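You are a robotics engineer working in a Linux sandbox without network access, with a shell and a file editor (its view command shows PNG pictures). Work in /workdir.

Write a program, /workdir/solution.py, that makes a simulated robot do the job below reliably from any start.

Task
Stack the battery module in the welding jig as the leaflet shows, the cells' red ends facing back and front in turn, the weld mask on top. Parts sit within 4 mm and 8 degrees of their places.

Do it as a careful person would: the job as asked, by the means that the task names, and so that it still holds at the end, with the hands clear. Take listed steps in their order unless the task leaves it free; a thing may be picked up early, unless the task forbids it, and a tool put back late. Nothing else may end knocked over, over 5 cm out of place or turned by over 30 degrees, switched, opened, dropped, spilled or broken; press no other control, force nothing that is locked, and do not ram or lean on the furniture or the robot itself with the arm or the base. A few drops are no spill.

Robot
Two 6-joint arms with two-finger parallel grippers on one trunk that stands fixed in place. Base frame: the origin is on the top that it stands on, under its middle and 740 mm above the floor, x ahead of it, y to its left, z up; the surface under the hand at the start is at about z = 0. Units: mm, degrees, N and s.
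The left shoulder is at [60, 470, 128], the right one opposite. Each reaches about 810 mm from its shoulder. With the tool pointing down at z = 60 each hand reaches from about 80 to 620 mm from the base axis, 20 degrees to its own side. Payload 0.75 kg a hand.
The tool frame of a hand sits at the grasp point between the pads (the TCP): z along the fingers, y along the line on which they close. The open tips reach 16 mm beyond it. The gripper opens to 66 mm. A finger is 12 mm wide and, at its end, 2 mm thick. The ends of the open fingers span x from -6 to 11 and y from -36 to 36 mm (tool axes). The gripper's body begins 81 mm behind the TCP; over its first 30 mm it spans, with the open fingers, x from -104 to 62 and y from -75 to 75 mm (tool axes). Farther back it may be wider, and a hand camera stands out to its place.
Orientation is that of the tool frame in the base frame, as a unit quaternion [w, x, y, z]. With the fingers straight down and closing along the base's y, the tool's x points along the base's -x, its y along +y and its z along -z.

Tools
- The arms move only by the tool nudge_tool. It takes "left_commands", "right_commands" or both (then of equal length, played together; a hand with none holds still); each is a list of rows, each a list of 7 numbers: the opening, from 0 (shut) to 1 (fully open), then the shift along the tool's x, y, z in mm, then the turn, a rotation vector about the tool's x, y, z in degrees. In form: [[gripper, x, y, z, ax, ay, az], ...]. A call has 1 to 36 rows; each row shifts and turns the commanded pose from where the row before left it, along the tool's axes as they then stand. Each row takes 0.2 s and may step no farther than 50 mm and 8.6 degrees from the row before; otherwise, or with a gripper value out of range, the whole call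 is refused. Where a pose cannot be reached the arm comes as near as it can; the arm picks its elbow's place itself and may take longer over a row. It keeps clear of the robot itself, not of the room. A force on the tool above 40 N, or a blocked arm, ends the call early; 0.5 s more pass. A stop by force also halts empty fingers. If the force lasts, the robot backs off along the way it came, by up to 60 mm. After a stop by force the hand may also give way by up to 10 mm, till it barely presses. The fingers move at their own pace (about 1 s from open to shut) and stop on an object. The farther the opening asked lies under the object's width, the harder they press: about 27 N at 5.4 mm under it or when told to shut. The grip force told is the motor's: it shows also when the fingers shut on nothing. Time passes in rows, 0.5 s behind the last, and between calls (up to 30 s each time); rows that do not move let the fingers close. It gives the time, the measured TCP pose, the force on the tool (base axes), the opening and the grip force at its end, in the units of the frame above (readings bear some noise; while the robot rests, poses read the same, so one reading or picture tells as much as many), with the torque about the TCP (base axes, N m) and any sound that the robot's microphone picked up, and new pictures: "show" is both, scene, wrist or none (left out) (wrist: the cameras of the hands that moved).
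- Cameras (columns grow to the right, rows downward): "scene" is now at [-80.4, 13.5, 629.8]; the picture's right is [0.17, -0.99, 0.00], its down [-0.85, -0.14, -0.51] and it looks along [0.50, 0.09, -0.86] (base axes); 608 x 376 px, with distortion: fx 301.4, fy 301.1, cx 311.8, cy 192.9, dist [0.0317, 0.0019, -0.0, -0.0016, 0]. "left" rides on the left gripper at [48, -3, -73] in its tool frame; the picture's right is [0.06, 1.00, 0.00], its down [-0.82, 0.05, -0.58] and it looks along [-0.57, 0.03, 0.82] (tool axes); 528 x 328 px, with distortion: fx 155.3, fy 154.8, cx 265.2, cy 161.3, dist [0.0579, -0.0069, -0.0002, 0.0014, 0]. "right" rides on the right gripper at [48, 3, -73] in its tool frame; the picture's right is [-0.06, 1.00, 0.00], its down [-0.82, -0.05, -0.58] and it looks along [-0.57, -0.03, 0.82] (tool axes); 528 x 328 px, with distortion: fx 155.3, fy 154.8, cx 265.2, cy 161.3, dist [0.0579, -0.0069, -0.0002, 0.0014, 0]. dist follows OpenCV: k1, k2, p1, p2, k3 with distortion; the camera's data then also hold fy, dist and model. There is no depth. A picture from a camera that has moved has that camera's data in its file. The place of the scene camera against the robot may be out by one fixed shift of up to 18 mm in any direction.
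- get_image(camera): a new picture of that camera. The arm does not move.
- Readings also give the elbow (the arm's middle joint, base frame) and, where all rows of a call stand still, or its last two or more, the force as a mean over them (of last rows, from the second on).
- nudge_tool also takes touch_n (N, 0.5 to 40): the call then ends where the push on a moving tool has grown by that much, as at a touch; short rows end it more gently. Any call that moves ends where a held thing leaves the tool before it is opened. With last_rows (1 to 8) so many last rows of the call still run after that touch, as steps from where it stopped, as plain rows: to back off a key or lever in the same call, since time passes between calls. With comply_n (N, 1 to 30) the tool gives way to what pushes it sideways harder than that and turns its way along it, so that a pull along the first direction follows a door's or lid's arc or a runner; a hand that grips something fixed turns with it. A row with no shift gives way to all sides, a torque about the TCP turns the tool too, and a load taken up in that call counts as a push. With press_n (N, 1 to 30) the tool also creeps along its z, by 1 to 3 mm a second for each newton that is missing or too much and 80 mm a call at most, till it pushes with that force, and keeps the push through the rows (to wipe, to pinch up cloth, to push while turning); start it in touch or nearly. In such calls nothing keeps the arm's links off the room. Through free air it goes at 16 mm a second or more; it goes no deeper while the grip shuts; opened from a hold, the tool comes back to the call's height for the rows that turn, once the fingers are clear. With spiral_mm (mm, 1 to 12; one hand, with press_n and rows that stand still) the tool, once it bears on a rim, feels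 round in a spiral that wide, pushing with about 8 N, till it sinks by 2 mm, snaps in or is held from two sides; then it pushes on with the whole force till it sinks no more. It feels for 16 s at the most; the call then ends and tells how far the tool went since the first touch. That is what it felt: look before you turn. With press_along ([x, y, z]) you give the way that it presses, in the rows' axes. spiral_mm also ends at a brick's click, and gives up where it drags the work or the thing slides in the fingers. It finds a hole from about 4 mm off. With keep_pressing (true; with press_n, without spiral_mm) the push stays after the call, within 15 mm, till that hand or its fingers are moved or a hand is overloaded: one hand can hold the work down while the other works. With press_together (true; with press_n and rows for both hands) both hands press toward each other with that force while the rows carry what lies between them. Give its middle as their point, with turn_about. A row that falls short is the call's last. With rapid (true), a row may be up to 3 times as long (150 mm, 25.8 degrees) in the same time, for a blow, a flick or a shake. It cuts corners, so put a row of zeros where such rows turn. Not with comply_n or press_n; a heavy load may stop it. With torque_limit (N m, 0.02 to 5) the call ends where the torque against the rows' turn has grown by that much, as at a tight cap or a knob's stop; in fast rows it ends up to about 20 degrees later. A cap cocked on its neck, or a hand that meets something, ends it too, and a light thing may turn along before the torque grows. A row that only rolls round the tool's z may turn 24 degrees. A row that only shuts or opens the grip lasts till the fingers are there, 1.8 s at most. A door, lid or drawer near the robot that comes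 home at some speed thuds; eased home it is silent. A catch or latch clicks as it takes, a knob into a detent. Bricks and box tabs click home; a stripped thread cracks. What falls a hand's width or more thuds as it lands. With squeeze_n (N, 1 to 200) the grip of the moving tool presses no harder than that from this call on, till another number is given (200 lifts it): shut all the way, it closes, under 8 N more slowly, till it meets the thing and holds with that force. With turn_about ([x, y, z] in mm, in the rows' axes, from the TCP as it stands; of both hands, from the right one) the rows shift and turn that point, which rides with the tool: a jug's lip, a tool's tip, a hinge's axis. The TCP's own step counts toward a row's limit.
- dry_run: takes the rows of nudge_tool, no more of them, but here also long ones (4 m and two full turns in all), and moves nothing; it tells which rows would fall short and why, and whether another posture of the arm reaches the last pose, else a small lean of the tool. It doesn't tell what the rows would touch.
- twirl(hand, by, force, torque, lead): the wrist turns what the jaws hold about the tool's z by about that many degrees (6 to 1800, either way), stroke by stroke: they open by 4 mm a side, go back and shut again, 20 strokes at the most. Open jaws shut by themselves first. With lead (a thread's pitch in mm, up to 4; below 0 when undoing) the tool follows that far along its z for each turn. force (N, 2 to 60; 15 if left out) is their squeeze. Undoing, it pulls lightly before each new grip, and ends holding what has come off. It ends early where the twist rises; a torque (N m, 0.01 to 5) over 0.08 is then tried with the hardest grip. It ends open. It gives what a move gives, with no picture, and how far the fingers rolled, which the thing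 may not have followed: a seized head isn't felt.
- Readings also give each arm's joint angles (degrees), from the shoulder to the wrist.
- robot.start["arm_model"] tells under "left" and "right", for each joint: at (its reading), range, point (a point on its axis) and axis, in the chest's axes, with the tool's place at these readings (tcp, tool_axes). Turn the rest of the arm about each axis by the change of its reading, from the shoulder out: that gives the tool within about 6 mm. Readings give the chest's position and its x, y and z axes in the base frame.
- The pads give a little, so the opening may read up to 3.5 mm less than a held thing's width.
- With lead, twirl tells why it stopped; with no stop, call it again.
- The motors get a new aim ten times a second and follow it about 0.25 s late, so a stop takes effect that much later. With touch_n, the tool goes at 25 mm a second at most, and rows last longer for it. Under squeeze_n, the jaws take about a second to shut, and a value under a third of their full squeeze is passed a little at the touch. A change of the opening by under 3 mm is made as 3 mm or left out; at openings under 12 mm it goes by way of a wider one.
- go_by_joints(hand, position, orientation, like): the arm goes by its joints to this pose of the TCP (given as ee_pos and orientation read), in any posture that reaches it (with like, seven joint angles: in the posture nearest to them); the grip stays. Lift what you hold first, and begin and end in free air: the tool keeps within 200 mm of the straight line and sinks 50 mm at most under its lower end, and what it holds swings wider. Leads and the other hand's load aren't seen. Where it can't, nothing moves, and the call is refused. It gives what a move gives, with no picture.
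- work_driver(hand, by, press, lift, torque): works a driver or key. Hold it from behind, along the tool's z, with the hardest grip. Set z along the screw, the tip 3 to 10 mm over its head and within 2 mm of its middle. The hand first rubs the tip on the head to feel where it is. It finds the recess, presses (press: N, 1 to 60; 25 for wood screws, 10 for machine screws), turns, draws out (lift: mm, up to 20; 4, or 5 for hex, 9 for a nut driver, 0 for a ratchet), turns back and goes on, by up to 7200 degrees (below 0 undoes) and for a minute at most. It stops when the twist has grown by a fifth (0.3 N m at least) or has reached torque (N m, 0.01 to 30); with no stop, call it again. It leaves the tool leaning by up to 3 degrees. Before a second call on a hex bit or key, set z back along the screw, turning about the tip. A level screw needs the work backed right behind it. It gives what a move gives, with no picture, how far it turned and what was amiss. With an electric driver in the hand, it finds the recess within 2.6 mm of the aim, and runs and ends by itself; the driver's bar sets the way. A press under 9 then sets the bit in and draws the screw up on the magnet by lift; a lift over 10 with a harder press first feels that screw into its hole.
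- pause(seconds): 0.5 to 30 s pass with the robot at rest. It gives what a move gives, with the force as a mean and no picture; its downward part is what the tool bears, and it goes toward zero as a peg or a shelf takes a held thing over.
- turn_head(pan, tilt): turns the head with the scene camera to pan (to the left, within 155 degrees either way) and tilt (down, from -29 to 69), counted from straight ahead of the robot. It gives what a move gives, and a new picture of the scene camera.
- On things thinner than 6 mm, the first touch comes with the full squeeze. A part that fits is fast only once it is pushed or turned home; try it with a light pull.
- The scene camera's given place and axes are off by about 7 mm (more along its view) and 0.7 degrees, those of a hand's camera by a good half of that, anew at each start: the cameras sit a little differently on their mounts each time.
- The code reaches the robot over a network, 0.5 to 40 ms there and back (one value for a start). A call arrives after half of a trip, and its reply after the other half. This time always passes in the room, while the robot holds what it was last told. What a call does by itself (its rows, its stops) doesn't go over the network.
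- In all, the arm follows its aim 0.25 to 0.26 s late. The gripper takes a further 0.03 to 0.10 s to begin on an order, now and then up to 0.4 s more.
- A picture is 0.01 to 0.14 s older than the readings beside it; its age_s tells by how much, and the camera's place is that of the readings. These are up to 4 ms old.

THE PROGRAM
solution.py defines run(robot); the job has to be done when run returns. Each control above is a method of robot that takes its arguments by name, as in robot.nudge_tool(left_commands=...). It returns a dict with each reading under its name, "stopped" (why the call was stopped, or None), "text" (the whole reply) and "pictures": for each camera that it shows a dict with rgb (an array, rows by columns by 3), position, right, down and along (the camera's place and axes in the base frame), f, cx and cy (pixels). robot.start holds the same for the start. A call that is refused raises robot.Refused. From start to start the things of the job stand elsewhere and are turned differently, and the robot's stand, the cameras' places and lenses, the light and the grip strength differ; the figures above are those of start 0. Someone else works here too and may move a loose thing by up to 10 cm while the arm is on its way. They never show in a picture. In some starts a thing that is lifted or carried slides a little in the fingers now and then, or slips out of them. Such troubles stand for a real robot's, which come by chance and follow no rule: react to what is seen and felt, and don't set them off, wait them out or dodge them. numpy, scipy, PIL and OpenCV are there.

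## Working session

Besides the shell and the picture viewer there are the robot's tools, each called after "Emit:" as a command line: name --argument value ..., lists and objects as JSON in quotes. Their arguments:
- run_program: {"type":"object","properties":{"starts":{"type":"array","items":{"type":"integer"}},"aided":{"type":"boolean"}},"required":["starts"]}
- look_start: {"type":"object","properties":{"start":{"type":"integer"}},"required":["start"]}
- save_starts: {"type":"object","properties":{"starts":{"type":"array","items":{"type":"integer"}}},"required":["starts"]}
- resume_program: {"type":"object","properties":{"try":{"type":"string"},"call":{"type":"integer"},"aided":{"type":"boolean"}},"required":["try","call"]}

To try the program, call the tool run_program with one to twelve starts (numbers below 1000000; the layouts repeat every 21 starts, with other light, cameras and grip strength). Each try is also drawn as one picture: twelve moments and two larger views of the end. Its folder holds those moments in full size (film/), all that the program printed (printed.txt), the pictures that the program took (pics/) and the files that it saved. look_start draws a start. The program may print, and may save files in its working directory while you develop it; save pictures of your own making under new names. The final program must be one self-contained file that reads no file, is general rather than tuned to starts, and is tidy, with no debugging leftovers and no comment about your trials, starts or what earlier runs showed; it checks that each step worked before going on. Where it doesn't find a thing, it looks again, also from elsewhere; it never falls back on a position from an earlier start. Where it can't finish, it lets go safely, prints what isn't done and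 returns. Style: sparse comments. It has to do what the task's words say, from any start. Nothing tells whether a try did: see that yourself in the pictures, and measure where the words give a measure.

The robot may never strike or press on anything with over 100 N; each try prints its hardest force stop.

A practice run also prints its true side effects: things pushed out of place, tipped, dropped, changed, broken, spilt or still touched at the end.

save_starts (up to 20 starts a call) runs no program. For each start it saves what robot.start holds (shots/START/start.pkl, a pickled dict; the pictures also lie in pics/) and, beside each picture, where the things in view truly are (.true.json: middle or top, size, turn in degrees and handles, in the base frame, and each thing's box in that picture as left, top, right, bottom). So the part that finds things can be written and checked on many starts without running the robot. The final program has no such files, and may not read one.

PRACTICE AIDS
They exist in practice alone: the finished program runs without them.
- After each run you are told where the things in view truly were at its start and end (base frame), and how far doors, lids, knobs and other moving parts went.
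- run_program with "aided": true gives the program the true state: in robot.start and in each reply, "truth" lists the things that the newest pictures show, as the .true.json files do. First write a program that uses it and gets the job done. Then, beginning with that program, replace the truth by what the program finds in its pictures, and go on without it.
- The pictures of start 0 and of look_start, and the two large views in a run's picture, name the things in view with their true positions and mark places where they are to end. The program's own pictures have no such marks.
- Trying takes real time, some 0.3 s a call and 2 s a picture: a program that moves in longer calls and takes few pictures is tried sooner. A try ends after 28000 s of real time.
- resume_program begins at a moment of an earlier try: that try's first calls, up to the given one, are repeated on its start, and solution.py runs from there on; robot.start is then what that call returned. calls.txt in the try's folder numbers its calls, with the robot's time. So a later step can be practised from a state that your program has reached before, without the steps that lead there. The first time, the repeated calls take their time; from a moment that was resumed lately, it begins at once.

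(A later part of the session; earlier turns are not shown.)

```bash
cd /workdir; cat src/a_geom.py src/b_shape.py src/c_view.py
```

```text
import heapq

import cv2
import numpy as np
from scipy.spatial.transform import Rotation

RAD = np.pi / 180


# ---------------------------------------------------------------- geometry

def rot(vec):
    return cv2.Rodrigues(np.asarray(vec, float) * RAD)[0]


def rotvec(R):
    return Rotation.from_matrix(R).as_rotvec(degrees=True)


def pose(p=(0, 0, 0), R=None, yaw=0.0):
    T = np.eye(4)
    T[:3, :3] = rot([0, 0, yaw]) if R is None else R
    T[:3, 3] = p
    return T


def inv(T):
    return pose(-T[:3, :3].T @ T[:3, 3], T[:3, :3].T)


def apply(T, X):
    return np.asarray(X, float) @ T[:3, :3].T + T[:3, 3]


def twist(x):
    return pose(x[:3], rot(x[3:]))


def untwist(T):
    return np.r_[T[:3, 3], rotvec(T[:3, :3])]


def skew(v):
    return np.array([[0, -v[2], v[1]], [v[2], 0, -v[0]], [-v[1], v[0], 0.0]])


def adjoint(T):
    R = T[:3, :3]
    return np.block([[R, skew(T[:3, 3]) @ R * RAD], [np.zeros((3, 3)), R]])


def spread(sigmas, frame=None):
    """Covariance of a small motion (mm, degrees) whose sigmas are given in `frame`."""
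    A = np.diag(np.asarray(sigmas, float))
    if frame is not None:
        A = adjoint(frame) @ A
    return A @ A.T


def yaw_of(T):
    return np.degrees(np.arctan2(T[1, 0] - T[0, 1], T[0, 0] + T[1, 1]))


def wrap(a, period=360):
    return (a + period / 2) % period - period / 2


def flat(T, z=None):
    return pose([T[0, 3], T[1, 3], T[2, 3] if z is None else z], yaw=yaw_of(T))


def tilt_of(T):
    return np.degrees(np.arccos(np.clip(T[2, 2], -1, 1)))


def norm(v, axis=None):
    return np.linalg.norm(v, axis=axis)


def rigid(R):
    u, _, v = np.linalg.svd(np.asarray(R, float))
    return u @ v


def ramp(x, a, b):
    return np.clip((x - a) / (b - a), 0, 1)


def raised(T, height):
    return pose([0, 0, height]) @ T


# ---------------------------------------------------------------- shapes

ANY, BRIGHT, DARK, BLUE, WARM, RED = range(6)
CHANNEL = np.array([[0, 0, 0], [.4, .4, .2], [-.4, -.4, -.2], [-1.3, 0, 1.3], [.7, .4, -1.1], [1.2, -1.2, 0]], np.float32)


class Shape:
    """A rigid model: edge samples and coloured marks to look for, and solid boxes that hide and block."""

    def __init__(self, step=3.0):
        self.step = step
        self.rows, self.solids, self.marks = [], [], []

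    def count(self, n):
        return int(n) + 2

    def line(self, a, b, out=(0, 0, 0), kind=ANY, trim=1.5, step=None, weight=1.0, bevel=0.0):
        a, b = np.array(a, float), np.array(b, float)
        length = norm(b - a)
        t = (b - a) / length
        trim = min(trim, length / 3)
        for s in np.linspace(trim, length - trim, self.count((length - 2 * trim) / (step or self.step))):
            self.rows.append([*(a + s * t), *t, *out, kind, weight, bevel])

    def ring(self, x, y, z, r, kind=ANY, hole=False, n=14, weight=1.0):
        side = -1 if hole else 1
        for a in (np.arange(n) + .5) * 2 * np.pi / n:
            c, s = np.cos(a), np.sin(a)
            self.rows.append([x + r * c, y + r * s, z, -s, c, 0, side * c, side * s, 0, kind, weight, 0])

    def rect(self, x0, x1, y0, y1, z, kind=ANY, up=0, **kw):
        for x, o in ((x0, -1), (x1, 1)):
            self.line((x, y0, z), (x, y1, z), (o, 0, up), kind, **kw)
        for y, o in ((y0, -1), (y1, 1)):
            self.line((x0, y, z), (x1, y, z), (0, o, up), kind, **kw)

    def rod(self, x, y, z0, z1, r, kind=ANY):
        for z in np.linspace(z0, z1, self.count((z1 - z0) / self.step)):
            for side in (-r, r):
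                self.rows.append([x, y, z, 0, 0, 1, 0, 0, 0, kind, 1, side])

    def solid(self, x0, x1, y0, y1, z0, z1):
        self.solids.append([[min(x0, x1), min(y0, y1), z0], [max(x0, x1), max(y0, y1), z1]])

    def block(self, x0, x1, y0, y1, z0, z1, kind=ANY, foot=False, **kw):
        (x0, x1), (y0, y1) = sorted((x0, x1)), sorted((y0, y1))
        self.solid(x0, x1, y0, y1, z0, z1)
        self.rect(x0, x1, y0, y1, z1, kind, 1, **kw)
        if foot:
            self.rect(x0, x1, y0, y1, z0, kind, -1, **kw)
        if z1 - z0 > 8:
            for x, ox in ((x0, -1), (x1, 1)):
                for y, oy in ((y0, -1), (y1, 1)):
                    self.line((x, y, z0), (x, y, z1), (ox, oy, 0), kind, **kw)

    def mark(self, xs, ys, z, tint, weight):
        """Points that show this tint (or, with a weight below 0, do not)."""
        self.marks += [(x, y, z, tint, weight / (len(xs) * len(ys))) for x in xs for y in ys]

    def done(self, **traits):
        r = np.array(self.rows, float).reshape(-1, 12)
        self.point, self.along, self.out = r[:, :3], r[:, 3:6], r[:, 6:9]
        self.kind, self.weight, self.radius = r[:, 9].astype(int), r[:, 10], r[:, 11]
        self.boxes = np.array(self.solids, float).reshape(-1, 2, 3)
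        self.corners = np.stack([self.boxes[:, list(c), [0, 1, 2]] for c in np.ndindex(2, 2, 2)], 1)
        self.__dict__.update(traits)
        return self


def blocked(eye, X, boxes, grow=-0.25):
    """Which of the sight lines from eye to X pass through one of the boxes."""
    if not len(boxes) or not len(X):
        return np.zeros(len(X), bool)
    d = X - eye
    k = (1 / np.where(np.abs(d) < 1e-6, 1e-6, d))[:, None]
    a, b = (boxes[:, 0] - grow - eye) * k, (boxes[:, 1] + grow - eye) * k
    near, far = np.minimum(a, b).max(2), np.maximum(a, b).min(2)
    return ((near < far) & (far > 0) & (near < 1)).any(1)


# ---------------------------------------------------------------- pictures

class View:
    """One picture; T is the camera's pose as far as it is known."""

    def __init__(self, pic):
        self.f = np.array([pic['f'], pic.get('fy', pic['f'])])
        self.c = np.array([pic['cx'], pic['cy']])
        self.dist = np.array(pic.get('dist', [0] * 5), float)
        self.T = pose(pic['position'], rigid(np.array([pic['right'], pic['down'], pic['along']]).T))
        rgb = np.asarray(pic['rgb'], np.float32)
        self.h, self.w = rgb.shape[:2]
        self.hidden = np.zeros((self.h, self.w), np.uint8)
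        px = rgb[::3, ::3].reshape(-1, 3)
        level = px.mean(1)
        grey = px[(level > np.percentile(level, 55)) & (level < 240) & (np.ptp(px, axis=1) < .3 * level)]
        self.rgb = rgb * (160 / np.maximum(np.median(grey if len(grey) > 50 else px, axis=0), 20)).astype(np.float32)
        smooth = cv2.GaussianBlur(self.rgb, (0, 0), .6)
        self.gx = cv2.Scharr(smooth, -1, 1, 0) / 32
        self.gy = cv2.Scharr(smooth, -1, 0, 1) / 32
        self.tints = None

    def project(self, X):
        z = np.maximum(X[..., 2], 1e-3)
        x, y = np.clip(X[..., 0] / z, -2.4, 2.4), np.clip(X[..., 1] / z, -2.4, 2.4)
        k1, k2, p1, p2, k3 = self.dist
        r = x * x + y * y
        s = np.minimum(r, 5.0)
        g = 1 + s * (k1 + s * (k2 + s * k3))
        return np.stack([x * g + 2 * p1 * x * y + p2 * (r + 2 * x * x),
                         y * g + p1 * (r + 2 * y * y) + 2 * p2 * x * y], -1) * self.f + self.c

    def pixels(self, X):
        return self.project(apply(inv(self.T), X))

    def rays(self, uv):
        uv = np.asarray(uv, float).reshape(-1, 2)
        d = np.c_[(uv - self.c) / self.f, np.ones(len(uv))]
        for _ in range(12):
            d[:, :2] += .85 * (uv - self.project(d)) / self.f
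        return d @ self.T[:3, :3].T

    def on_level(self, uv, z):
        d = self.rays(uv)
        return self.T[:3, 3] + d * ((z - self.T[2, 3]) / np.minimum(d[:, 2], -1e-3))[:, None]

    def inside(self, uv, margin=3):
        u, v = uv[..., 0], uv[..., 1]
        ok = (u > margin) & (v > margin) & (u < self.w - 1 - margin) & (v < self.h - 1 - margin)
        return ok & (self.hidden[np.where(ok, v + .5, 0).astype(int), np.where(ok, u + .5, 0).astype(int)] == 0)

    @staticmethod
    def sample(image, uv):
        m = np.ascontiguousarray(uv.reshape(len(uv), -1, 2), np.float32)
        out = cv2.remap(image, m, None, cv2.INTER_LINEAR, borderMode=cv2.BORDER_REPLICATE)
        return out.reshape(uv.shape[:-1] + image.shape[2:])

    def tint(self, name):
        """How much each pixel shows of a tint, from 0 to 1."""
        if self.tints is None:
            r, g, b = cv2.split(cv2.GaussianBlur(self.rgb, (0, 0), .6))
            grey, green = (r + g + b) / 3, (g - b) / (np.abs(r - b) + 3)
            warm = ramp((r - b) / (r + 25), .17, .33)
            level = cv2.medianBlur(np.clip(grey, 0, 255).astype(np.uint8), 11).astype(np.float32)
            rough = cv2.GaussianBlur(np.abs(grey - level) / (level + 30), (0, 0), 1.2)
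            calm = max(np.percentile(rough, 30), .004)
            self.tints = {
                'blue': ramp((b - r) / (b + 25), .12, .3), 'yellow': warm * ramp(green, .52, .64),
                'orange': warm * ramp(green, .62, .52) * ramp(green, .06, .18), 'red': warm * ramp(green, .24, .1),
                'dark': ramp(np.maximum(r, b), 115, 80), 'busy': ramp(rough, 2.5 * calm, 2.5 * calm + .025),
                'paper': ramp(cv2.dilate(grey, np.ones((3, 3))), 172, 195)}
        return self.tints[name]


class Edges:
    """The edge samples of a shape that a view shows when the shape has pose T in the camera's frame."""

    def __init__(self, view, shape, T, others=(), idx=None):
        self.view = view
        eye = inv(T)[:3, 3]
        sight = eye - shape.point
        side = np.cross(shape.along, sight)
        side /= norm(side, 1)[:, None] + 1e-9
        side *= np.sign((side * shape.out).sum(1) + 1e-6 * shape.radius + 1e-9)[:, None]
        crease = ((shape.out * sight > 0).sum(1) > 1) & (np.abs(shape.out).sum(1) > 1.9)
        out = np.where(crease[:, None], shape.out * .71, side)
        X = shape.point + (out - shape.out) * np.abs(shape.radius)[:, None]
        C = apply(T, X)
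        uv = view.project(C)
        if idx is None:
            idx = np.flatnonzero((C[:, 2] > 8) & view.inside(uv))
            idx = idx[~blocked(eye, (X + .9 * shape.out * shape.radius[:, None])[idx], shape.boxes)]
            for other, To in others:
                back = inv(To)
                idx = idx[~blocked(back[:3, 3], apply(back, C[idx]), other.boxes, .3)]
        X, C, uv, out = X[idx], C[idx], uv[idx], out[idx]
        D = np.stack([(view.project(C + .05 * T[:3, i]) - uv) / .05 for i in range(3)], -1)
        t = np.einsum('nij,nj->ni', D, shape.along[idx])
        stretch = norm(t, 1) + 1e-9
        n = np.c_[t[:, 1], -t[:, 0]] / stretch[:, None]
        n *= np.where(np.einsum('ni,nij,nj->n', n, D, out) < 0, -1, 1)[:, None]
        self.kind = np.where(crease[idx], ANY, shape.kind[idx])
        self.weight = shape.weight[idx] * np.minimum(1, stretch * shape.step / 2.5) * np.where(crease[idx], .4, 1)
        self.J2 = np.concatenate([D, np.cross(X[:, None], D) * RAD], 2)
        self.J = np.einsum('ni,nij->nj', n, self.J2)
        self.idx, self.X, self.uv, self.n = idx, X, uv, n

    def response(self, uv, keep=slice(None)):
        """Strength of the expected edge at uv (samples by places by 2)."""
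        n, kind = self.n[keep].astype(np.float32), self.kind[keep]
        gx, gy = View.sample(self.view.gx, uv), View.sample(self.view.gy, uv)
        nx, ny = n[:, 0, None, None], n[:, 1, None, None]
        across, beside = gx * nx + gy * ny, gx * ny - gy * nx
        w = CHANNEL[kind][:, None]
        free = (kind == ANY)[:, None]
        a = np.where(free, np.sqrt((across ** 2).mean(2)), -(across * w).sum(2))
        b = np.where(free, np.sqrt((beside ** 2).mean(2)), np.abs((beside * w).sum(2)))
        return np.maximum(a, 0), b

    def match(self, reach):
        """Offset along each normal to the likeliest edge, and how sure it is."""
        s = np.arange(-np.ceil(reach.max() + 1), np.ceil(reach.max() + 1) + .1, .5)
        a, b = self.response(self.uv[:, None] + s[None, :, None] * self.n[:, None])
        a = cv2.GaussianBlur(a.astype(np.float32), (5, 1), .8)
        mid = a[:, 1:-1]
        good = np.maximum(mid - .8 * b[:, 1:-1] - 1, 0)
        sure = good / (good + 4) * ((mid > a[:, :-2]) & (mid >= a[:, 2:]))
        k = (sure * np.exp(-2 * (s[1:-1] / reach[:, None]) ** 2)).argmax(1)
        i = np.arange(len(k))
        lo, top, hi = a[i, k], a[i, k + 1], a[i, k + 2]
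        d = s[k + 1] + .25 * np.clip((hi - lo) / np.maximum(2 * top - lo - hi, 1e-6), -1, 1)
        return d, sure[i, k] * (np.abs(d) < reach)


def seeds(view, shape, guess, prior, others=(), count=4):
    """The best poses on a grid over the prior, with their scores."""
    e = Edges(view, shape, guess, others)
    if len(e.uv) < 8:
        return []
    keep = np.unique(np.linspace(0, len(e.uv) - 1, 220).astype(int))
    L = np.linalg.cholesky(prior + 1e-8 * np.eye(6))
    _, sv, V = np.linalg.svd((e.J2[keep] @ L).reshape(-1, 6) / np.sqrt(len(keep)), full_matrices=False)
    pitch = 1.3
    while np.prod(2 * np.floor(2.8 * sv / pitch) + 1) > 8000:
        pitch *= 1.1
    axes = [np.arange(-m, m + 1) * pitch / s for m, s in zip(np.floor(2.8 * sv / pitch), np.maximum(sv, 1e-6))]
    grid = np.stack(np.meshgrid(*axes, indexing='ij'), -1).reshape(-1, 6)
    grid = grid[norm(grid, 1) < 3.3]
    x = grid @ V @ L.T
    shift = np.moveaxis(e.J2[keep] @ x.T, 1, 2).astype(np.float32)
    a, b = e.response(e.uv[keep, None] + shift, keep)
    good = np.maximum(a - .8 * b - 1, 0)
    score = e.weight[keep] @ (good / (good + 4)) / e.weight[keep].sum() - .004 * (grid ** 2).sum(1)
    found = []
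    while len(found) < count and score.max() > -1:
        k = score.argmax()
        found.append((score[k], guess @ twist(x[k])))
        score[np.sqrt(((shift - shift[:, k:k + 1]) ** 2).sum(2).mean(0)) < 2.2 * pitch] = -1
    return found


class Fit:
    """Pose T of a shape in the camera's frame, refined on its edges from a guess with covariance `prior`."""

    def __init__(self, view, shape, guess, prior, others=(), wide=True):
        self.view, self.shape, self.guess, self.others = view, shape, guess, others
        self.prior = prior + 1e-8 * np.eye(6)
        self.T, self.cov, self.score, self.seen = guess, self.prior, 0.0, 0.0
        starts = [T for _, T in seeds(view, shape, guess, prior, others)] if wide else [guess]
        tried = [t for t in map(self.refine, starts) if t]
        if tried:
            _, self.T, self.cov, self.score, self.seen, self.edges, self.offset = max(tried, key=lambda t: t[0])

    def refine(self, T):
        info = np.linalg.inv(self.prior)
        for reach in (4.0, 3.0, 2.2, 1.8, 1.5, 1.5):
            e = Edges(self.view, self.shape, T, self.others, None if reach in (4.0, 1.8) else idx)
            idx = e.idx
            if len(idx) < 8:
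                return None
            d, sure = e.match(np.full(len(idx), reach))
            x0, x = untwist(inv(self.guess) @ T), np.zeros(6)
            for _ in range(3):
                w = e.weight * sure / (1 + ((d - e.J @ x) / (.3 * reach)) ** 2)
                w *= min(1, 150 / (w.sum() + 1e-6)) / .7 ** 2
                H = e.J.T @ (e.J * w[:, None]) + info
                x = np.linalg.solve(H, e.J.T @ (w * d) - info @ x0)
            T = T @ twist(x)
        r = d - e.J @ x
        seen = e.weight.sum()
        score = (e.weight * sure * np.exp(-.5 * (r / .6) ** 2)).sum() / seen
        return score - .003 * (x0 @ info @ x0), T, np.linalg.inv(H), score, seen, e, np.where(sure > .2, r, np.nan)


def hunt(view, shape, guesses, prior, others=()):
    """The best fit around any of several guesses."""
    found = sorted((s for T in guesses for s in seeds(view, shape, T, prior, others, 2)), key=lambda s: -s[0])
    fits = [Fit(view, shape, T, prior, others, wide=False) for _, T in found[:6]]
    return max(fits, key=lambda f: f.score * min(1, f.seen / 30), default=None)


def likeness(view, shape, T):
    """How well the colours agree with the shape at pose T in the camera's frame."""
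    uv = view.project(apply(T, [m[:3] for m in shape.marks]))
    return sum(m[4] * View.sample(view.tint(m[3]), p[None])[0] for m, p, ok in zip(shape.marks, uv, view.inside(uv)) if ok)


def sweep(view, shape, area, yaws, free=None, pitch=3.0, count=1):
    """Level poses in the area (x0, x1, y0, y1) at which the colours agree best with the shape, with their scores."""
    level = shape.levels[0]
    pad = int(max(np.hypot(*m[:2]) for m in shape.marks) / pitch) + 2
    xs, ys = (np.arange(a - pad * pitch, b + (pad + 1) * pitch, pitch) for a, b in (area[:2], area[2:]))
    nx, ny = len(xs) - 2 * pad, len(ys) - 2 * pad
    layers = {}
    for z in {m[2] for m in shape.marks}:
        C = apply(inv(view.T), np.stack(np.meshgrid(xs, ys, [z + level], indexing='ij'), -1)[:, :, 0])
        uv = view.project(C)
        shown = view.inside(uv) & (C[..., 2] > 10)
        for tint in {m[3] for m in shape.marks if m[2] == z}:
            layers[z, tint] = View.sample(view.tint(tint) * (1 if free is None else free), uv) * shown
    best, turn = np.full((nx, ny), -9, np.float32), np.zeros((nx, ny))
    for yaw in yaws:
        total = np.zeros((nx, ny), np.float32)
        shifts = np.round(apply(pose(yaw=yaw), [m[:3] for m in shape.marks])[:, :2] / pitch).astype(int) + pad
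        for (i, j), (_, _, z, tint, weight) in zip(shifts, shape.marks):
            total += np.float32(weight) * layers[z, tint][i:i + nx, j:j + ny]
        turn[total > best] = yaw
        best = np.maximum(best, total)
    found, r = [], int(22 / pitch)
    for _ in range(count):
        i, j = np.unravel_index(best.argmax(), best.shape)
        found.append((float(best[i, j]), pose([xs[i + pad], ys[j + pad], level], yaw=turn[i, j])))
        best[max(i - r, 0):i + r + 1, max(j - r, 0):j + r + 1] = -9
    return found
```

```bash
cd /workdir; cat src/d_models.py src/e_kin.py
```

```text
# ---------------------------------------------------------------- the things of the job
# Each is modelled as it lies in the jig: x to the back, y to the left, z up from its underside.

PITCH, PIN_Y, STUD_X = 32.3, 113.05, 18.0
FLOOR, WALL_TOP, POST_TOP, PIN_TOP = 10.0, 68.6, 118.0, 158.0
BAYS = PITCH * np.arange(2.5, -3, -1)
SLOTS = PITCH * np.arange(2, -3, -1)
TRAY_SPOTS = [(x, y) for x in (-52, 52) for y in (-62, 0, 62)]
RACK_SPOTS = [(0, y) for y in (-72, -36, 0, 36, 72)]


def jig_shape():
    s = Shape()
    inner, slot, groove, post = 28.9, 2.25, 33.8, 96.3
    s.block(-54.4, 54.4, -150, 150, 0, FLOOR, step=5, bevel=.8)
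    for e in (-1, 1):
        s.block(-40, 40, e * post, e * 125.5, FLOOR, POST_TOP, step=4, bevel=.8)
        s.rod(0, e * PIN_Y, POST_TOP + 3, PIN_TOP - 7, 3.95, DARK)
        s.solid(-2.8, 2.8, e * PIN_Y - 2.8, e * PIN_Y + 2.8, POST_TOP, PIN_TOP)
        s.line((e * 40, -post, WALL_TOP), (e * 40, post, WALL_TOP), (e, 0, 1), step=4)
        s.solid(e * groove, e * 40, -post, post, FLOOR, WALL_TOP)
        s.line((-inner, e * post, FLOOR), (inner, e * post, FLOOR), (0, e, 0), BRIGHT, step=4)
        for y0, y1 in zip([*(SLOTS + slot), -post], [post, *(SLOTS - slot)]):
            s.solid(e * inner, e * 40, y0, y1, FLOOR, WALL_TOP)
            s.line((e * inner, y0, WALL_TOP), (e * inner, y1, WALL_TOP), (-e, 0, 1))
        for y in SLOTS:
            for o in (-1, 1):
                a = (e * inner, y + o * slot, WALL_TOP)
                s.line(a, (e * groove, *a[1:]), (0, -o, 0), BRIGHT, trim=1.2)
                s.line(a, (*a[:2], FLOOR + 8), (0, -o, 0), BRIGHT, step=5)
            s.line((e * groove, y - slot, WALL_TOP), (e * groove, y + slot, WALL_TOP), (-e, 0, 0), BRIGHT)
    return s.done(period=360, levels=[0])


def plate_shape():
    s = Shape(2.5)
    s.block(-33, 33, -1.5, 1.5, 0, 102, WARM, foot=True, trim=1)
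    s.mark((-27, -10, 10, 27), [0], 99, 'yellow', .6)
    s.mark((-25, 0, 25), [0], 55, 'yellow', .4)
    s.mark((-42, 42), [0], 102, 'yellow', -.3)
    s.mark((-20, 20), (-9, 9), 102, 'yellow', -.3)
    return s.done(period=180, levels=[6], closing=0, spots=[0], tips=80, thick=3, gap=20, release=13, leans=(0, 10, 20, -10))


def cell_shape():
    s = Shape()
    s.block(-28, 28, -14, 14, 0, 108, BLUE, foot=True, bevel=1.5)
    for x in (-STUD_X, STUD_X):
        s.ring(x, 0, 111.7, 6.7, BRIGHT, n=18)
        s.solid(x - 2.2, x + 2.2, -2.2, 2.2, 108, 120)
    s.ring(0, 0, 108, 4.1, BRIGHT, n=10)
    s.line((9.7, -12, 108), (9.7, 12, 108), (-1, 0, 0), RED)
    s.mark((12, 24), (-10, 10), 108, 'red', .6)
    s.mark((-24, -12), (-10, 10), 108, 'dark', .25)
    s.mark((-STUD_X, 0), [0], 110, 'dark', -.25)
    s.mark((-20, 20), [0], 30, 'blue', .3)
    return s.done(period=360, levels=[3], closing=90, spots=[0], tips=90, thick=56, gap=66, release=66, leans=(0, 10, 18))


def carrier_shape():
    s = Shape()
    s.solid(-30, 30, -124.6, 124.6, 0, 3)
    s.rect(-30, 30, -124.6, 124.6, 3, WARM, step=5)
    s.block(-5.1, 5.1, -102, 102, 3, 12.8, step=6)
    for e in (-1, 1):
        s.ring(0, e * PIN_Y, 3, 4.2, WARM, True, 10)
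        s.ring(-STUD_X, e * PIN_Y, 4, 6.7, WARM, True, 12)
        s.block(8.5, 28.1, e * 103.7, e * 122.5, 3, 7.6, DARK if e > 0 else RED)
        s.mark((14, 22), (e * 109, e * 117), 7, 'dark' if e > 0 else 'red', .15)
        for y in BAYS:
            s.ring(e * STUD_X, y, 3, 8.25, WARM, True)
    for k, y in enumerate(SLOTS):
        e = 1 if k % 2 else -1
        s.block(e * 5.1, e * 29.3, y - 1.1, y + 1.1, 3, 9.2)
    s.mark((-22, 0, 22), (-97, *SLOTS, 97), 4, 'orange', .7)
    s.mark((-39, 39), np.linspace(-110, 110, 6), 3, 'orange', -.5)
    s.mark((-15, 15), (-134, 134), 3, 'orange', -.3)
    return s.done(period=360, levels=[0], closing=90, spots=[-14, 14], tips=5, thick=10.2, gap=26, release=16.5, leans=(0, 10, 20, 28))


def mask_shape():
    s = Shape()
    s.solid(-29.2, 29.2, -124.6, 124.6, 16.4, 20.4)
    s.rect(-29.2, 29.2, -124.6, 124.6, 20.4, WARM, step=5)
    s.block(-6.7, 6.7, -29.5, 29.5, 20.4, 43.5, DARK, bevel=2)
    for e in (-1, 1):
        s.ring(0, e * PIN_Y, 20.4, 3.9, WARM, True, 10)
        s.solid(e * 12, e * 24, -87, 87, 0, 16.4)
        for y in BAYS:
            s.ring(e * STUD_X, y, 20.4, 4.05, WARM, True, 10)
    s.mark((-22, 0, 22), (-117, -97, -65, 65, 97, 117), 20.4, 'yellow', .8)
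    s.mark([0], (-20, 0, 20), 40, 'dark', .2)
    s.mark((-39, 39), np.linspace(-110, 110, 6), 20.4, 'yellow', -.5)
    s.mark((-15, 15), (-134, 134), 20.4, 'yellow', -.3)
    return s.done(period=180, levels=[0], closing=90, spots=[0], tips=26, thick=13.4, gap=36, release=26, leans=(0, 10, 20, 28))


def link_shape(knob=None):
    s = Shape(1.5)
    metal = WARM if knob else ANY
    s.solid(-7.4, 7.4, -24, 24, 0, 2)
    s.rect(-7.4, 7.4, -24, 24, 1.8, metal, trim=1)
    s.block(-7.4, 7.4, -5, 5, 2, 15, {'dark': DARK, 'red': RED, None: ANY}[knob], trim=1, bevel=.5)
    for e in (-1, 1):
        s.ring(0, e * PITCH / 2, 1.8, 4.25, metal, True)
    if knob:
        s.mark((-5, 5), (-21, -11, 11, 21), 2, 'orange', .7)
        s.mark((-3, 3), [0], 12, knob, .5)
        s.mark((-22, 22), (-16, 16), 2, 'orange', -.8)
        s.mark([0], (-36, 36), 2, 'orange', -.4)
    else:
        s.mark((-4, 4), (-19, -10, 10, 19), 2, 'busy', .7)
        s.mark((-4, 4), [0], 10, 'busy', .3)
        s.mark((-26, 26), (-20, 0, 20), 2, 'busy', -.5)
        s.mark((-8, 8), (-38, 38), 2, 'busy', -.3)
        s.mark([0], (-10, 0, 10), 4, 'orange', -1)
    return s.done(period=180, levels=[0], closing=0, spots=[0], tips=5, thick=10, gap=24, release=16, leans=(0, 10, 20, -10))


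def tray_shape():
    s = Shape(5)
    s.block(-92, 92, -92, 92, 0, 20, DARK, foot=True, bevel=1)
    s.mark((-85, 0, 85), (-85, 85), 18, 'dark', .3)
    s.mark((-102, 102), (-70, 0, 70), 10, 'dark', -.2)
    s.mark((-70, 0, 70), (-102, 102), 10, 'dark', -.2)
    for x, y in TRAY_SPOTS:
        s.mark((x - 18, x + 18), [y], 45, 'blue', .08)
        s.mark((x + 13, x + 23), (y - 9, y + 9), 113, 'red', .1)
    return s.done(period=360, levels=[0], holds=('cell', TRAY_SPOTS, 5))


def rack_shape():
    s = Shape(4)
    s.block(-40, 40, -92, 92, 0, 30, DARK, foot=True, bevel=.5)
    s.mark((-36, 36), (-86, -54, -18, 18, 54, 86), 12, 'dark', .3)
    s.mark((-50, 50), (-70, 0, 70), 5, 'dark', -.2)
    s.mark((-25, 25), (-102, 102), 5, 'dark', -.2)
    for x, y in RACK_SPOTS:
        s.mark((-28, 0, 28), [y], 103, 'yellow', .1)
        s.mark((-28, 28), [y], 40, 'yellow', .06)
        s.mark((-42, 42), [y], 112, 'yellow', -.05)
    return s.done(period=180, levels=[0], holds=('plate', RACK_SPOTS, 6))


def leaflet_shape():
    s = Shape(8)
    slope = np.tan(32 * RAD)
    for z in range(0, 280, 20):
        s.solid(z * slope - 3, 200, -228, 228, z, z + 20)
    for z in (8, 80, 160):
        s.mark([z * slope], np.linspace(-205, 205, 12), z, 'paper', .33)
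        s.mark([z * slope], (-232, 232), z, 'paper', -.15)
    s.mark([-12], np.linspace(-200, 200, 12), 0, 'paper', -.5)
    return s.done(period=360, levels=[0])


def stand_shape():
    s = Shape()
    s.solid(-52, 52, -55, 55, 0, 45)
    s.solid(-32, 32, -32, 32, 0, 700)
    for y in (-470, 470):
        for a, b, z in ((108, 45, 12), (45, 108, 12), (78, 78, 12), (68, 45, 160), (45, 68, 160)):
            s.solid(60 - a, 60 + a, y - b, y + b, 0, z)
    return s.done()


SHAPES = {'jig': jig_shape(), 'plate': plate_shape(), 'cell': cell_shape(), 'carrier': carrier_shape(), 'mask': mask_shape(),
          'link': link_shape(), 'black link': link_shape('dark'), 'red link': link_shape('red'),
          'tray': tray_shape(), 'rack': rack_shape(), 'leaflet': leaflet_shape(), 'stand': stand_shape()}


# ---------------------------------------------------------------- kinematics and estimation

JOINTS = [0, 1, 3, 4, 5, 6]


class Chain:
    """The six moving joints of an arm."""

    def __init__(self, model, chest):
        self.zero = np.array(model['at'], float)[JOINTS]
        self.point = np.array(model['point'], float)[JOINTS] + chest
        self.axis = np.array(model['axis'], float)[JOINTS]
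        self.axis /= norm(self.axis, 1)[:, None]
        self.low, self.high = np.array(model['range'], float)[JOINTS].T + [[3], [-3]]
        self.tool = pose(np.array(model['tcp']) + chest, rigid(np.array(model['tool_axes']).T))
        self.wrist = apply(inv(self.tool), self.point[4])
        self.span = .992 * (norm(self.point[2] - self.point[1]) + norm(self.point[4] - self.point[2]))

    def links(self, q):
        R, t, axes, points = np.eye(3), np.zeros(3), [], []
        for a, p, d in zip(self.axis, self.point, q - self.zero):
            axes.append(R @ a)
            points.append(R @ p + t)
            turn = rot(a * d)
            t, R = t + R @ (p - turn @ p), R @ turn
        return np.array(axes), np.array(points), pose(t, R) @ self.tool

    def fk(self, q):
        return self.links(q)[2]

    def jacobian(self, q):
        axes, points, T = self.links(q)
        return T, np.c_[np.cross(axes, T[:3, 3] - points) @ T[:3, :3] * RAD, axes @ T[:3, :3]].T

    def torque(self, q):
        """Torque of the arm's own weight about each joint."""
        axes, points, T = self.links(q)
        tau = np.zeros(6)
        for n, centre, weight in ((2, points[1:3].mean(0), 8), (3, points[[2, 4]].mean(0), 7.5), (6, apply(T, [-10, 0, -120]), 9)):
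            tau[:n] += (axes * np.cross(centre - points, [0, 0, -weight / 1000])).sum(1)[:n]
        return tau

    def solve(self, T, q):
        scale = np.array([1, 1, 1, 3, 3, 3.0])
        for _ in range(25):
            here, J = self.jacobian(q)
            miss = untwist(inv(here) @ T) * scale
            if np.abs(miss).max() < 2e-3:
                return q
            J = J * scale[:, None]
            step = np.linalg.solve(J.T @ J + .01 * np.eye(6), J.T @ miss)
            q = q + step * min(1, 25 / np.abs(step).max())

    def ik(self, T, near=None):
        """Joints for the pose T, elbow up and not stretched out, or None."""
        wrist = apply(T, self.wrist) - self.point[1]
        if norm(wrist) > self.span:
            return None
        if near is None:
            near = np.array([self.zero[0], 5, 70, 0, 95, 0.0])
            here = self.fk(near)[:3, 3] - self.point[1]
            near[0] += self.axis[0, 2] * wrap(np.degrees(np.arctan2(wrist[1], wrist[0]) - np.arctan2(here[1], here[0])))
            here, J = self.jacobian(near)
            near[5] = J[5, 5] * yaw_of(inv(here) @ T)
        q = self.solve(T, near)
        if q is None or (q < self.low).any() or (q > self.high).any() or q[2] < 14 or q[4] < 20:
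            return None
        return q


class Belief:
    """One Gaussian estimate of all poses and of the errors of arms and cameras."""

    def __init__(self):
        self.value, self.slot, self.cov = {}, {}, np.zeros((0, 0))

    def __getitem__(self, key):
        return self.value[key]

    def set(self, key, value, cov):
        if key not in self.slot:
            self.slot[key] = slice(len(self.cov), len(self.cov) + 6)
            self.cov = np.pad(self.cov, (0, 6))
        s = self.slot[key]
        self.cov[s], self.cov[:, s] = 0, 0
        self.value[key], self.cov[s, s] = value, cov

    def loosen(self, key, cov):
        s = self.slot[key]
        self.cov[s, s] += cov

    def fade(self, key, keep, cov):
        s = self.slot[key]
        self.value[key] = self.value[key] * keep
        self.cov[s] *= keep
        self.cov[:, s] *= keep
        self.cov[s, s] += (1 - keep ** 2) * cov

    def matrix(self, terms):
        H = np.zeros((6, len(self.cov)))
        for key, block in terms:
            H[:, self.slot[key]] += block
        return H

    def update(self, H, before, change, after):
        """A fit has moved the quantity H x by `change` and its covariance from `before` to `after`."""
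        K = self.cov @ H.T @ np.linalg.inv(before)
        self.cov -= K @ (before - after) @ K.T
        self.cov = (self.cov + self.cov.T) / 2
        dx = K @ change
        for key, s in self.slot.items():
            v = self.value[key]
            self.value[key] = v @ twist(dx[s]) if v.ndim == 2 else v + dx[s]
```

```bash
cd /workdir; cat src/f_arm.py src/g_world.py
```

```text
# ---------------------------------------------------------------- arms and head

MOUNT = {'left': pose([48, -3, -72.5], rot([-28.0, -26.4, 83.63])), 'right': pose([48, 3, -73], rot([-26.85, -28.5, 90.22]))}
SLACK = spread([.5, .5, .6, .2, .2, .15])
DOWN = np.diag([-1.0, 1, -1])
TIPS = np.array([5, 0, 16.0])
OPEN = 66.0
FINGER_OUTLINE = np.array([[10, 1.5, 15.9], [10, 0, 16.6], [-.2, -.6, 15], [-22.6, 5.5, -51.5], [-22, 70, -55],
                           [20, 70, -45], [21.5, 36, -35], [19.8, 23.4, -34.4]])


class Trouble(Exception):
    """A step did not go as planned."""


def finger_shape(width):
    s = Shape(2.0)
    for e in (-1, 1):
        for a, b, out, step in (((10, 1.5, 15.9), (18.4, 20.1, -26.8), (1, 0, 0), 2), ((8, -.1, 16.3), (1.8, -.4, 15.3), (0, 0, 1), 1),
                                ((.6, -.4, 16.1), (-20.3, 4.9, -44.8), (-1, 0, 0), 2), ((6.2, 7.4, -55.2), (17.9, 7.65, -55.1), (0, 0, 1), 1),
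                                ((12.4, 6.3, -43.9), (20.2, 7.3, -52.3), (-1, 0, 0), 1), ((8.5, 5.5, -29.9), (11.2, 5.9, -41.6), (-1, 0, 0), 1)):
            a, b = ((np.array(p) + [0, width / 2, 0]) * [1, e, 1] for p in (a, b))
            s.line(a, b, out, DARK, trim=1, step=step)
    return s.done()


def hand_balls(width):
    """Fingers, camera, body and wrist as balls (x, y, z, radius) in the tool's frame."""
    balls = [(x, e * (width / 2 + y), 16 - u, 0) for u in range(0, 53, 4) for e in (-1, 1)
             for x in np.linspace(-.335 * u, 10 + .195 * u, 3) for y in np.linspace(.09 * u, 2 + .43 * u, 2 + u // 20)]
    balls += [(x, e * (width / 2 + y), z, 12) for x in (-12, 10) for y in (18, 36) for z in (-48, -68) for e in (-1, 1)]
    balls += [(52, y, -78, 16) for y in (-12, 12)]
    balls += [(x, y, z, 13) for x in np.linspace(-91, 49, 8) for y in np.linspace(-62, 62, 7) for z in (-94, -112)]
    return np.array(balls + [(0, 0, -150, 55), (0, 0, -205, 50)], float)


class Arm:
    """An arm with its camera. Its poses are the readings, corrected by what the camera has shown."""

    def __init__(self, robot, hand, belief):
        self.robot, self.hand, self.belief = robot, hand, belief
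        self.chain = Chain(robot.start['arm_model'][hand], np.array(robot.start['chest position'], float))
        self.shoulder = self.chain.point[1]
        self.offset, self.flex, self.slack, self.mount = ((hand, k) for k in ('offset', 'flex', 'slack', 'mount'))
        belief.set(self.mount, MOUNT[hand], spread([2.5, 2.5, 4, .3, .3, .3]))
        self.forget(np.zeros(6))
        self.read(robot.start)
        self.pictured, self.opening, self.held = self.q, OPEN, None
        # A joint rests at its command less (sag + side * band); both are learnt on the way.
        self.friction = np.array([[0, -.3, -.1, 0, 0, 0], [.25, .75, .45, .15, .15, .3]]).T
        self.doubt = np.tile(np.diag([.4, .25]) ** 2, (6, 1, 1))
        self.side, self.command, self.aim = np.zeros(6), self.q.copy(), self.q.copy()

    def forget(self, offset):
        self.belief.set(self.offset, offset, spread([1, 1, 1.3, 2.2, 2, 2.2]))
        self.belief.set(self.flex, np.array([0, 0, 0, .3, .4, .4]), spread([0, .04, .08, .3, .3, .3]))
        self.belief.set(self.slack, np.zeros(6), SLACK)

    def read(self, reply):
        w, x, y, z = reply[self.hand + '_orientation']
        T = pose(reply[self.hand + '_ee_pos'], Rotation.from_quat([x, y, z, w]).as_matrix())
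        q = np.array(reply[self.hand + '_joint angles'], float)[JOINTS]
        T[:3, :3] = rigid(T[:3, :3] + self.chain.fk(q)[:3, :3])
        fine = self.chain.solve(T, q)
        self.q = q if fine is None else fine
        self.width = reply[self.hand + '_gripper_width']

    def error(self, q):
        return self.belief[self.offset] + self.belief[self.flex] * self.chain.torque(q)

    def tool(self, q=None):
        q = self.q if q is None else q
        return self.chain.fk(q + self.error(q)) @ twist(self.belief[self.slack])

    def joints_for(self, T, near=None):
        q = self.chain.ik(T @ inv(twist(self.belief[self.slack])), near)
        if q is not None:
            q = q - self.error(q - self.belief[self.offset])
            return q if (q > self.chain.low - 1).all() and (q < self.chain.high + 1).all() and q[2] > 13 else None

    def view(self, pic):
        view = View(pic)
        view.source, view.q, view.width = self, self.q, self.width
        way = untwist(inv(self.chain.fk(self.pictured)) @ self.chain.fk(self.q))
        self.belief.fade(self.slack, np.exp(-norm(way[:3]) / 250 - norm(way[3:]) / 90 - .01), SLACK)
        self.pictured = self.q
        for e in (-1, 1):
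            X = (FINGER_OUTLINE + [0, self.width / 2, 0]) * [1, e, 1]
            X = np.concatenate([np.linspace(a, b, 12) for a, b in zip(X, np.roll(X, -1, 0))])
            uv = view.project(apply(inv(self.belief[self.mount]), X))
            cv2.fillPoly(view.hidden, [np.round(uv).astype(np.int32)], 1)
        view.hidden = cv2.dilate(view.hidden, np.ones((5, 5)))
        view.hidden[int(view.c[1] + .3 * view.f[1]):] = 1
        view.T = self.camera(view)[0]
        return view

    def camera(self, view):
        """The camera's pose, and how it hangs on the estimated errors."""
        J = self.chain.jacobian(view.q + self.error(view.q))[1]
        A = adjoint(inv(self.belief[self.mount]))
        return self.tool(view.q) @ self.belief[self.mount], [
            (self.offset, A @ J), (self.flex, A @ J * self.chain.torque(view.q)), (self.slack, A), (self.mount, np.eye(6))]

    def send(self, commands, **options):
        poses = [self.chain.fk(q) for q in (self.command, *commands)]
        rows = [[self.opening / OPEN, *map(float, untwist(inv(a) @ b))] for a, b in zip(poses, poses[1:])]
        for i in range(0, len(rows), 36):
            try:
                reply = self.robot.nudge_tool(**{self.hand + '_commands': rows[i:i + 36]}, **options)
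            except self.robot.Refused as refusal:
                raise Trouble(f'a move was refused: {refusal}')
            self.read(reply)
            self.command = commands[min(i + 36, len(rows)) - 1]
            why = reply['stopped'] or next((key for key in reply if 'out of reach' in key), None)
            if why:
                self.command, self.aim, self.side = self.q + self.friction[:, 0], self.q, np.zeros(6)
                self.doubt[:, 0, 0] += .5 ** 2
                raise Trouble(f'the {self.hand} arm stopped: {why}')
        return reply

    def look(self):
        return self.view(self.send([self.command], show='wrist')['pictures'][self.hand])

    def set_opening(self, opening):
        self.opening = opening
        self.send([self.command] * 2)

    def follow(self, path, free=True):
        """Moves through joint positions, a row for each, leading each joint by its friction."""
        commands, command, way, fresh = [], self.command, np.zeros(6), np.zeros(6, bool)
        for q in path:
            fresh = np.abs(q - self.aim) > .02
            self.side = np.where(fresh, np.sign(q - self.aim), self.side)
            way += np.abs(q - self.aim)
            self.aim = np.where(fresh, q, self.aim)
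            command = np.where(fresh, q + self.friction[:, 0] + self.side * self.friction[:, 1], command)
            commands.append(command)
        self.send(commands)
        self.doubt += np.diag([.008 * way.max(), .002 * way.max()]) ** 2
        for j in np.flatnonzero(fresh & free):
            h = np.array([1, self.side[j]])
            P = self.doubt[j] + np.diag([.04, .03]) ** 2
            gain = P @ h / (h @ P @ h + .035 ** 2)
            self.friction[j] += gain * (self.command[j] - self.q[j] - h @ self.friction[j])
            self.friction[j, 1] = np.clip(self.friction[j, 1], .02, 1.5)
            self.doubt[j] = P - np.outer(gain, h @ P)

    def travel(self, nodes, speed=30.0, free=True):
        """Moves through the nodes at up to `speed` mm a row, starting and ending gently."""
        if free:
            self.aim = self.q
        fine = [self.aim]
        for q in nodes:
            fine += list(np.linspace(fine[-1], q, int(np.abs(q - fine[-1]).max() / 2) + 2)[1:])
        fine, poses = np.array(fine), [self.chain.fk(q) for q in fine]
        steps = np.array([untwist(inv(a) @ b) for a, b in zip(poses, poses[1:])])
        rows = np.r_[0, np.cumsum(np.maximum(norm(steps[:, :3], 1) / speed, norm(steps[:, 3:], 1) / (.2 * speed)) + 1e-9)]
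        pace = np.ones(1)
        while pace.sum() < rows[-1]:
            k = np.arange(len(pace) + 1)
            pace = np.minimum(1, np.minimum(.3 + .35 * k, .15 + .3 * k[::-1]))
        at = np.cumsum(pace) / pace.sum() * rows[-1]
        self.follow(np.array([np.interp(at, rows, column) for column in fine.T]).T, free)

    def line(self, start, goal):
        """Joint positions along the straight line between two poses."""
        shift, turn = goal[:3, 3] - start[:3, 3], rotvec(goal[:3, :3] @ start[:3, :3].T)
        nodes = [self.q]
        for s in np.linspace(0, 1, int(norm(shift) / 8 + norm(turn) / 4) + 2)[1:]:
            nodes.append(self.joints_for(pose(start[:3, 3] + s * shift, rot(s * turn) @ start[:3, :3]), nodes[-1]))
            if nodes[-1] is None:
                raise Trouble('a pose is out of reach')
        return nodes[1:]

    def move(self, goal, speed=14.0):
        self.travel(self.line(self.tool(), goal), speed)

    def miss(self, goal, point):
        here = self.tool()
        return np.r_[apply(goal, point) - apply(here, point), rotvec(goal[:3, :3] @ here[:3, :3].T)]

    def settle(self, goal, point=TIPS, across=.6, height=1.2, turn=.6, tries=10):
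        """Brings a point of the tool to its place in the goal pose, with the joints that move most surely."""
        scale = 1 / np.array([across, across, height, turn, turn, turn])
        for _ in range(tries):
            miss = self.miss(goal, point) * scale
            if np.abs(miss).max() < 1:
                return True
            T, J = self.chain.jacobian(self.q + self.error(self.q))
            J = np.kron(np.eye(2), T[:3, :3]) @ adjoint(pose(-np.asarray(point))) @ J * scale[:, None]
            best, step = np.inf, None
            for used in map(np.flatnonzero, list(np.ndindex(*[2] * 6))[1:]):
                dq = np.zeros(6)
                dq[used] = np.linalg.lstsq(J[:, used], miss, rcond=None)[0]
                risk = np.where(dq * self.side < 0, .025 + .06 * self.friction[:, 1], .025) + .04 * np.abs(dq)
                cost = norm(miss - J @ dq) ** 2 + norm((risk * norm(J, 0))[used]) ** 2
                if cost < best and np.abs(dq[used]).min() > .02:
                    best, step = cost, dq
            if step is None:
                return True
            self.aim = self.q
            self.follow(np.linspace(self.q, self.q + step, int(np.abs(step).max() / 1.5) + 2)[1:])
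        return np.abs(self.miss(goal, point) * scale).max() < 2

    def push(self, depth, stride, slack=4.0):
        """Goes straight down without correcting sideways, till it is there or held back. Gives how far it went."""
        start = here = self.tool()
        self.aim, done = self.q, 0.0
        while done < depth - 1e-6:
            done = min(depth, done + stride)
            goal = raised(start, -done)
            self.travel(self.line(here, goal), 5.0, free=False)
            here, went = goal, start[2, 3] - self.tool()[2, 3]
            if done - went > slack:
                break
        return went

    def relax(self):
        """Takes the command back to where the arm is, so that it presses on nothing."""
        self.aim, self.side = self.q, np.zeros(6)
        self.send(np.linspace(self.command, self.q + self.friction[:, 0], 4)[1:])


class Head:
    def __init__(self, robot, belief):
        self.robot, self.belief = robot, belief

    def look(self, pan=0.0, tilt=58.0):
        view = View(self.robot.turn_head(pan=pan, tilt=tilt)['pictures']['scene'])
        self.belief.set(self, view.T, spread([10, 10, 12, .6, .6, .6]))
        view.source = self
        return view

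    def camera(self, view):
        return self.belief[self], [(self, np.eye(6))]


# ---------------------------------------------------------------- what is where

AREA = (-60, 650, -650, 650)
NOISE = spread([.15, .15, .25, .1, .1, .08])
LINKS = ('link', 'black link', 'red link')


class Thing:
    def __init__(self, kind):
        self.kind, self.shape = kind, SHAPES[kind]
        self.holder = None
        self.place = None
        self.sure = False


class World:
    def __init__(self, robot):
        self.belief = Belief()
        self.arms = [Arm(robot, hand, self.belief) for hand in ('left', 'right')]
        self.head = Head(robot, self.belief)
        self.things = []
        self.add('stand', np.eye(4), np.zeros(6))

    def add(self, kind, T, sigmas):
        thing = Thing(kind)
        self.things.append(thing)
        self.belief.set(thing, T, spread(sigmas))
        return thing

    def all(self, kind):
        return [t for t in self.things if t.kind == kind]

    def loose(self, kind):
        return [t for t in self.all(kind) if t.place is None]

    def where(self, thing):
        T = self.belief[thing]
        return thing.holder.tool() @ T if thing.holder else T

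    def in_the_way(self, view, thing, T):
        """The other things that may hide a thing at pose T in the camera's frame, in that frame."""
        def extent(shape, pose_):
            X = apply(pose_, shape.corners.reshape(-1, 3))
            return (X[:, :2] / np.maximum(X[:, 2:], 1)).min(0), (X[:, :2] / np.maximum(X[:, 2:], 1)).max(0)
        low, high = extent(thing.shape, T)
        found = []
        for other in self.things:
            if other is not thing and other.holder in (None, view.source) and (other.sure or other.kind not in LINKS):
                To = inv(view.T) @ self.where(other)
                a, b = extent(other.shape, To)
                if (a < high + .1).all() and (b > low - .1).all():
                    found.append((other.shape, To))
        return found

    def see(self, view, thing, need=.4, shape=None):
        """Looks for a thing where it is expected; if it is there, all estimates learn from it."""
        belief, source = self.belief, view.source
        C, terms = (belief[source.mount], [(source.mount, np.eye(6))]) if thing.holder else source.camera(view)
        T = inv(C) @ belief[thing]
        H = belief.matrix([(key, -adjoint(inv(T)) @ block) for key, block in terms] + [(thing, np.eye(6))])
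        others = () if shape else self.in_the_way(view, thing, T)
        fit = Fit(view, shape or thing.shape, T, H @ belief.cov @ H.T + NOISE, others)
        if fit.score < need or fit.seen < 8:
            return False
        belief.update(H, fit.prior, untwist(inv(T) @ fit.T), fit.cov)
        view.T = source.camera(view)[0]
        return True

    def see_fingers(self, view):
        fingers = Thing('stand')
        fingers.holder = view.source
        self.belief.set(fingers, np.eye(4), np.zeros((6, 6)))
        hidden, view.hidden = view.hidden, np.zeros_like(view.hidden)
        found = self.see(view, fingers, .4, finger_shape(view.width))
        view.hidden = hidden
        return found

    def uncovered(self, view, grow=2):
        """Where the picture shows none of the things that are known."""
        cover = np.zeros((view.h, view.w), np.uint8)
        for thing in self.things:
            if thing.kind in LINKS and not thing.sure:
                continue
            for box in apply(inv(view.T) @ self.where(thing), thing.shape.corners):
                X = np.concatenate([np.linspace(box[a], box[a | bit], 8) for a in range(8) for bit in (1, 2, 4) if not a & bit])
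                X = X[X[:, 2] > 10]
                if len(X) > 2:
                    cv2.fillConvexPoly(cover, cv2.convexHull(np.round(view.project(X)).astype(np.int32)), 1)
        return 1 - np.maximum(cv2.dilate(cover, np.ones((2 * grow + 1,) * 2)), view.hidden).astype(np.float32)


class Room:
    """The boxes that a hand and its load must keep clear of."""

    def __init__(self, world, without=()):
        things = [t for t in world.things if not t.holder and t not in without]
        frames = np.array([world.belief[t] @ pose(box.mean(0)) for t in things for box in t.shape.boxes])
        self.half = np.concatenate([t.shape.boxes[:, 1] - t.shape.boxes[:, 0] for t in things]) / 2
        self.centre, self.axes, self.size = frames[:, :3, 3], frames[:, :3, :3], norm(self.half, 1)

    def clearance(self, T, balls, floor=True):
        X = apply(T, balls[:, :3])
        low, high = X.min(0) - 45, X.max(0) + 45
        near = norm(self.centre - np.clip(self.centre, low, high), 1) < self.size
        gap = (X[:, 2] - balls[:, 3]).min() if floor else 40.0
        if near.any():
            d = np.abs((X - self.centre[near, None]) @ self.axes[near]) - self.half[near, None]
            gap = min(gap, (norm(np.maximum(d, 0), 2) + np.minimum(d.max(2), 0) - balls[:, 3]).min())
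        return min(gap, 40.0)


def shape_balls(shape, T=np.eye(4)):
    """Points all over a shape at pose T."""
    X = [np.stack(np.meshgrid(*(np.linspace(a, b, int((b - a) / 12) + 2) for a, b in box.T)), -1).reshape(-1, 3) for box in shape.boxes]
    X = apply(T, np.concatenate(X))
    return np.c_[X, np.zeros(len(X))]


def route(arm, goal, room, balls):
    """A short way in joint space from the arm's place to the goal that keeps well clear of everything."""
    error = arm.error(goal)
    nodes = [arm.q, goal]
    for q in (arm.q, goal):
        T = arm.tool(q)
        inward = np.r_[arm.shoulder[:2] - T[:2, 3], 0]
        shifts = [(0, 0, z) for z in (40, 90, 150)] + [(x, 0, z) for x in (-90, 90) for z in (10, 70)]
        shifts += [inward / norm(inward) * r + [0, 0, z] for r, z in ((40, 40), (70, 0), (70, 90), (140, 60), (140, 140), (-70, 90))]
        nodes += [n for n in (arm.joints_for(pose(s) @ T, q) for s in shifts) if n is not None]
        nodes.append(np.array([q[0], -5, 74, 0, 111, q[5]]))
    poses = [arm.chain.fk(q + error) for q in nodes]
    least = min(7, min(room.clearance(T, balls) for T in poses[:2]) - 1.5)

    def length(i, j):
        return max(norm(poses[i][:3, 3] - poses[j][:3, 3]), 2.5 * np.abs(nodes[i] - nodes[j]).max())

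    def toll(i, j):
        n, total = int(length(i, j) / 12) + 1, 0.0
        for q in np.linspace(nodes[i], nodes[j], n + 1)[1:]:
            gap = room.clearance(arm.chain.fk(q + error), balls)
            if gap < least:
                return np.inf
            total += max(0, 30 - gap) ** 2 / 6
        return total

    queue, came = [(0.0, 0.0, 0, 0, True)], {}
    while queue:
        guess, cost, i, j, checked = heapq.heappop(queue)
        if j in came or guess == np.inf:
            continue
        if not checked:
            extra = toll(i, j)
            heapq.heappush(queue, (guess + extra, cost + extra, i, j, True))
            continue
        came[j] = i
        if j == 1:
            way = [1]
            while came[way[-1]]:
                way.append(came[way[-1]])
            return [nodes[k] for k in reversed(way)]
        for k in set(range(len(nodes))) - set(came):
            c = cost + length(j, k) + 15
            heapq.heappush(queue, (c + length(k, 1), c, j, k, False))
    raise Trouble('there is no clear way')
```

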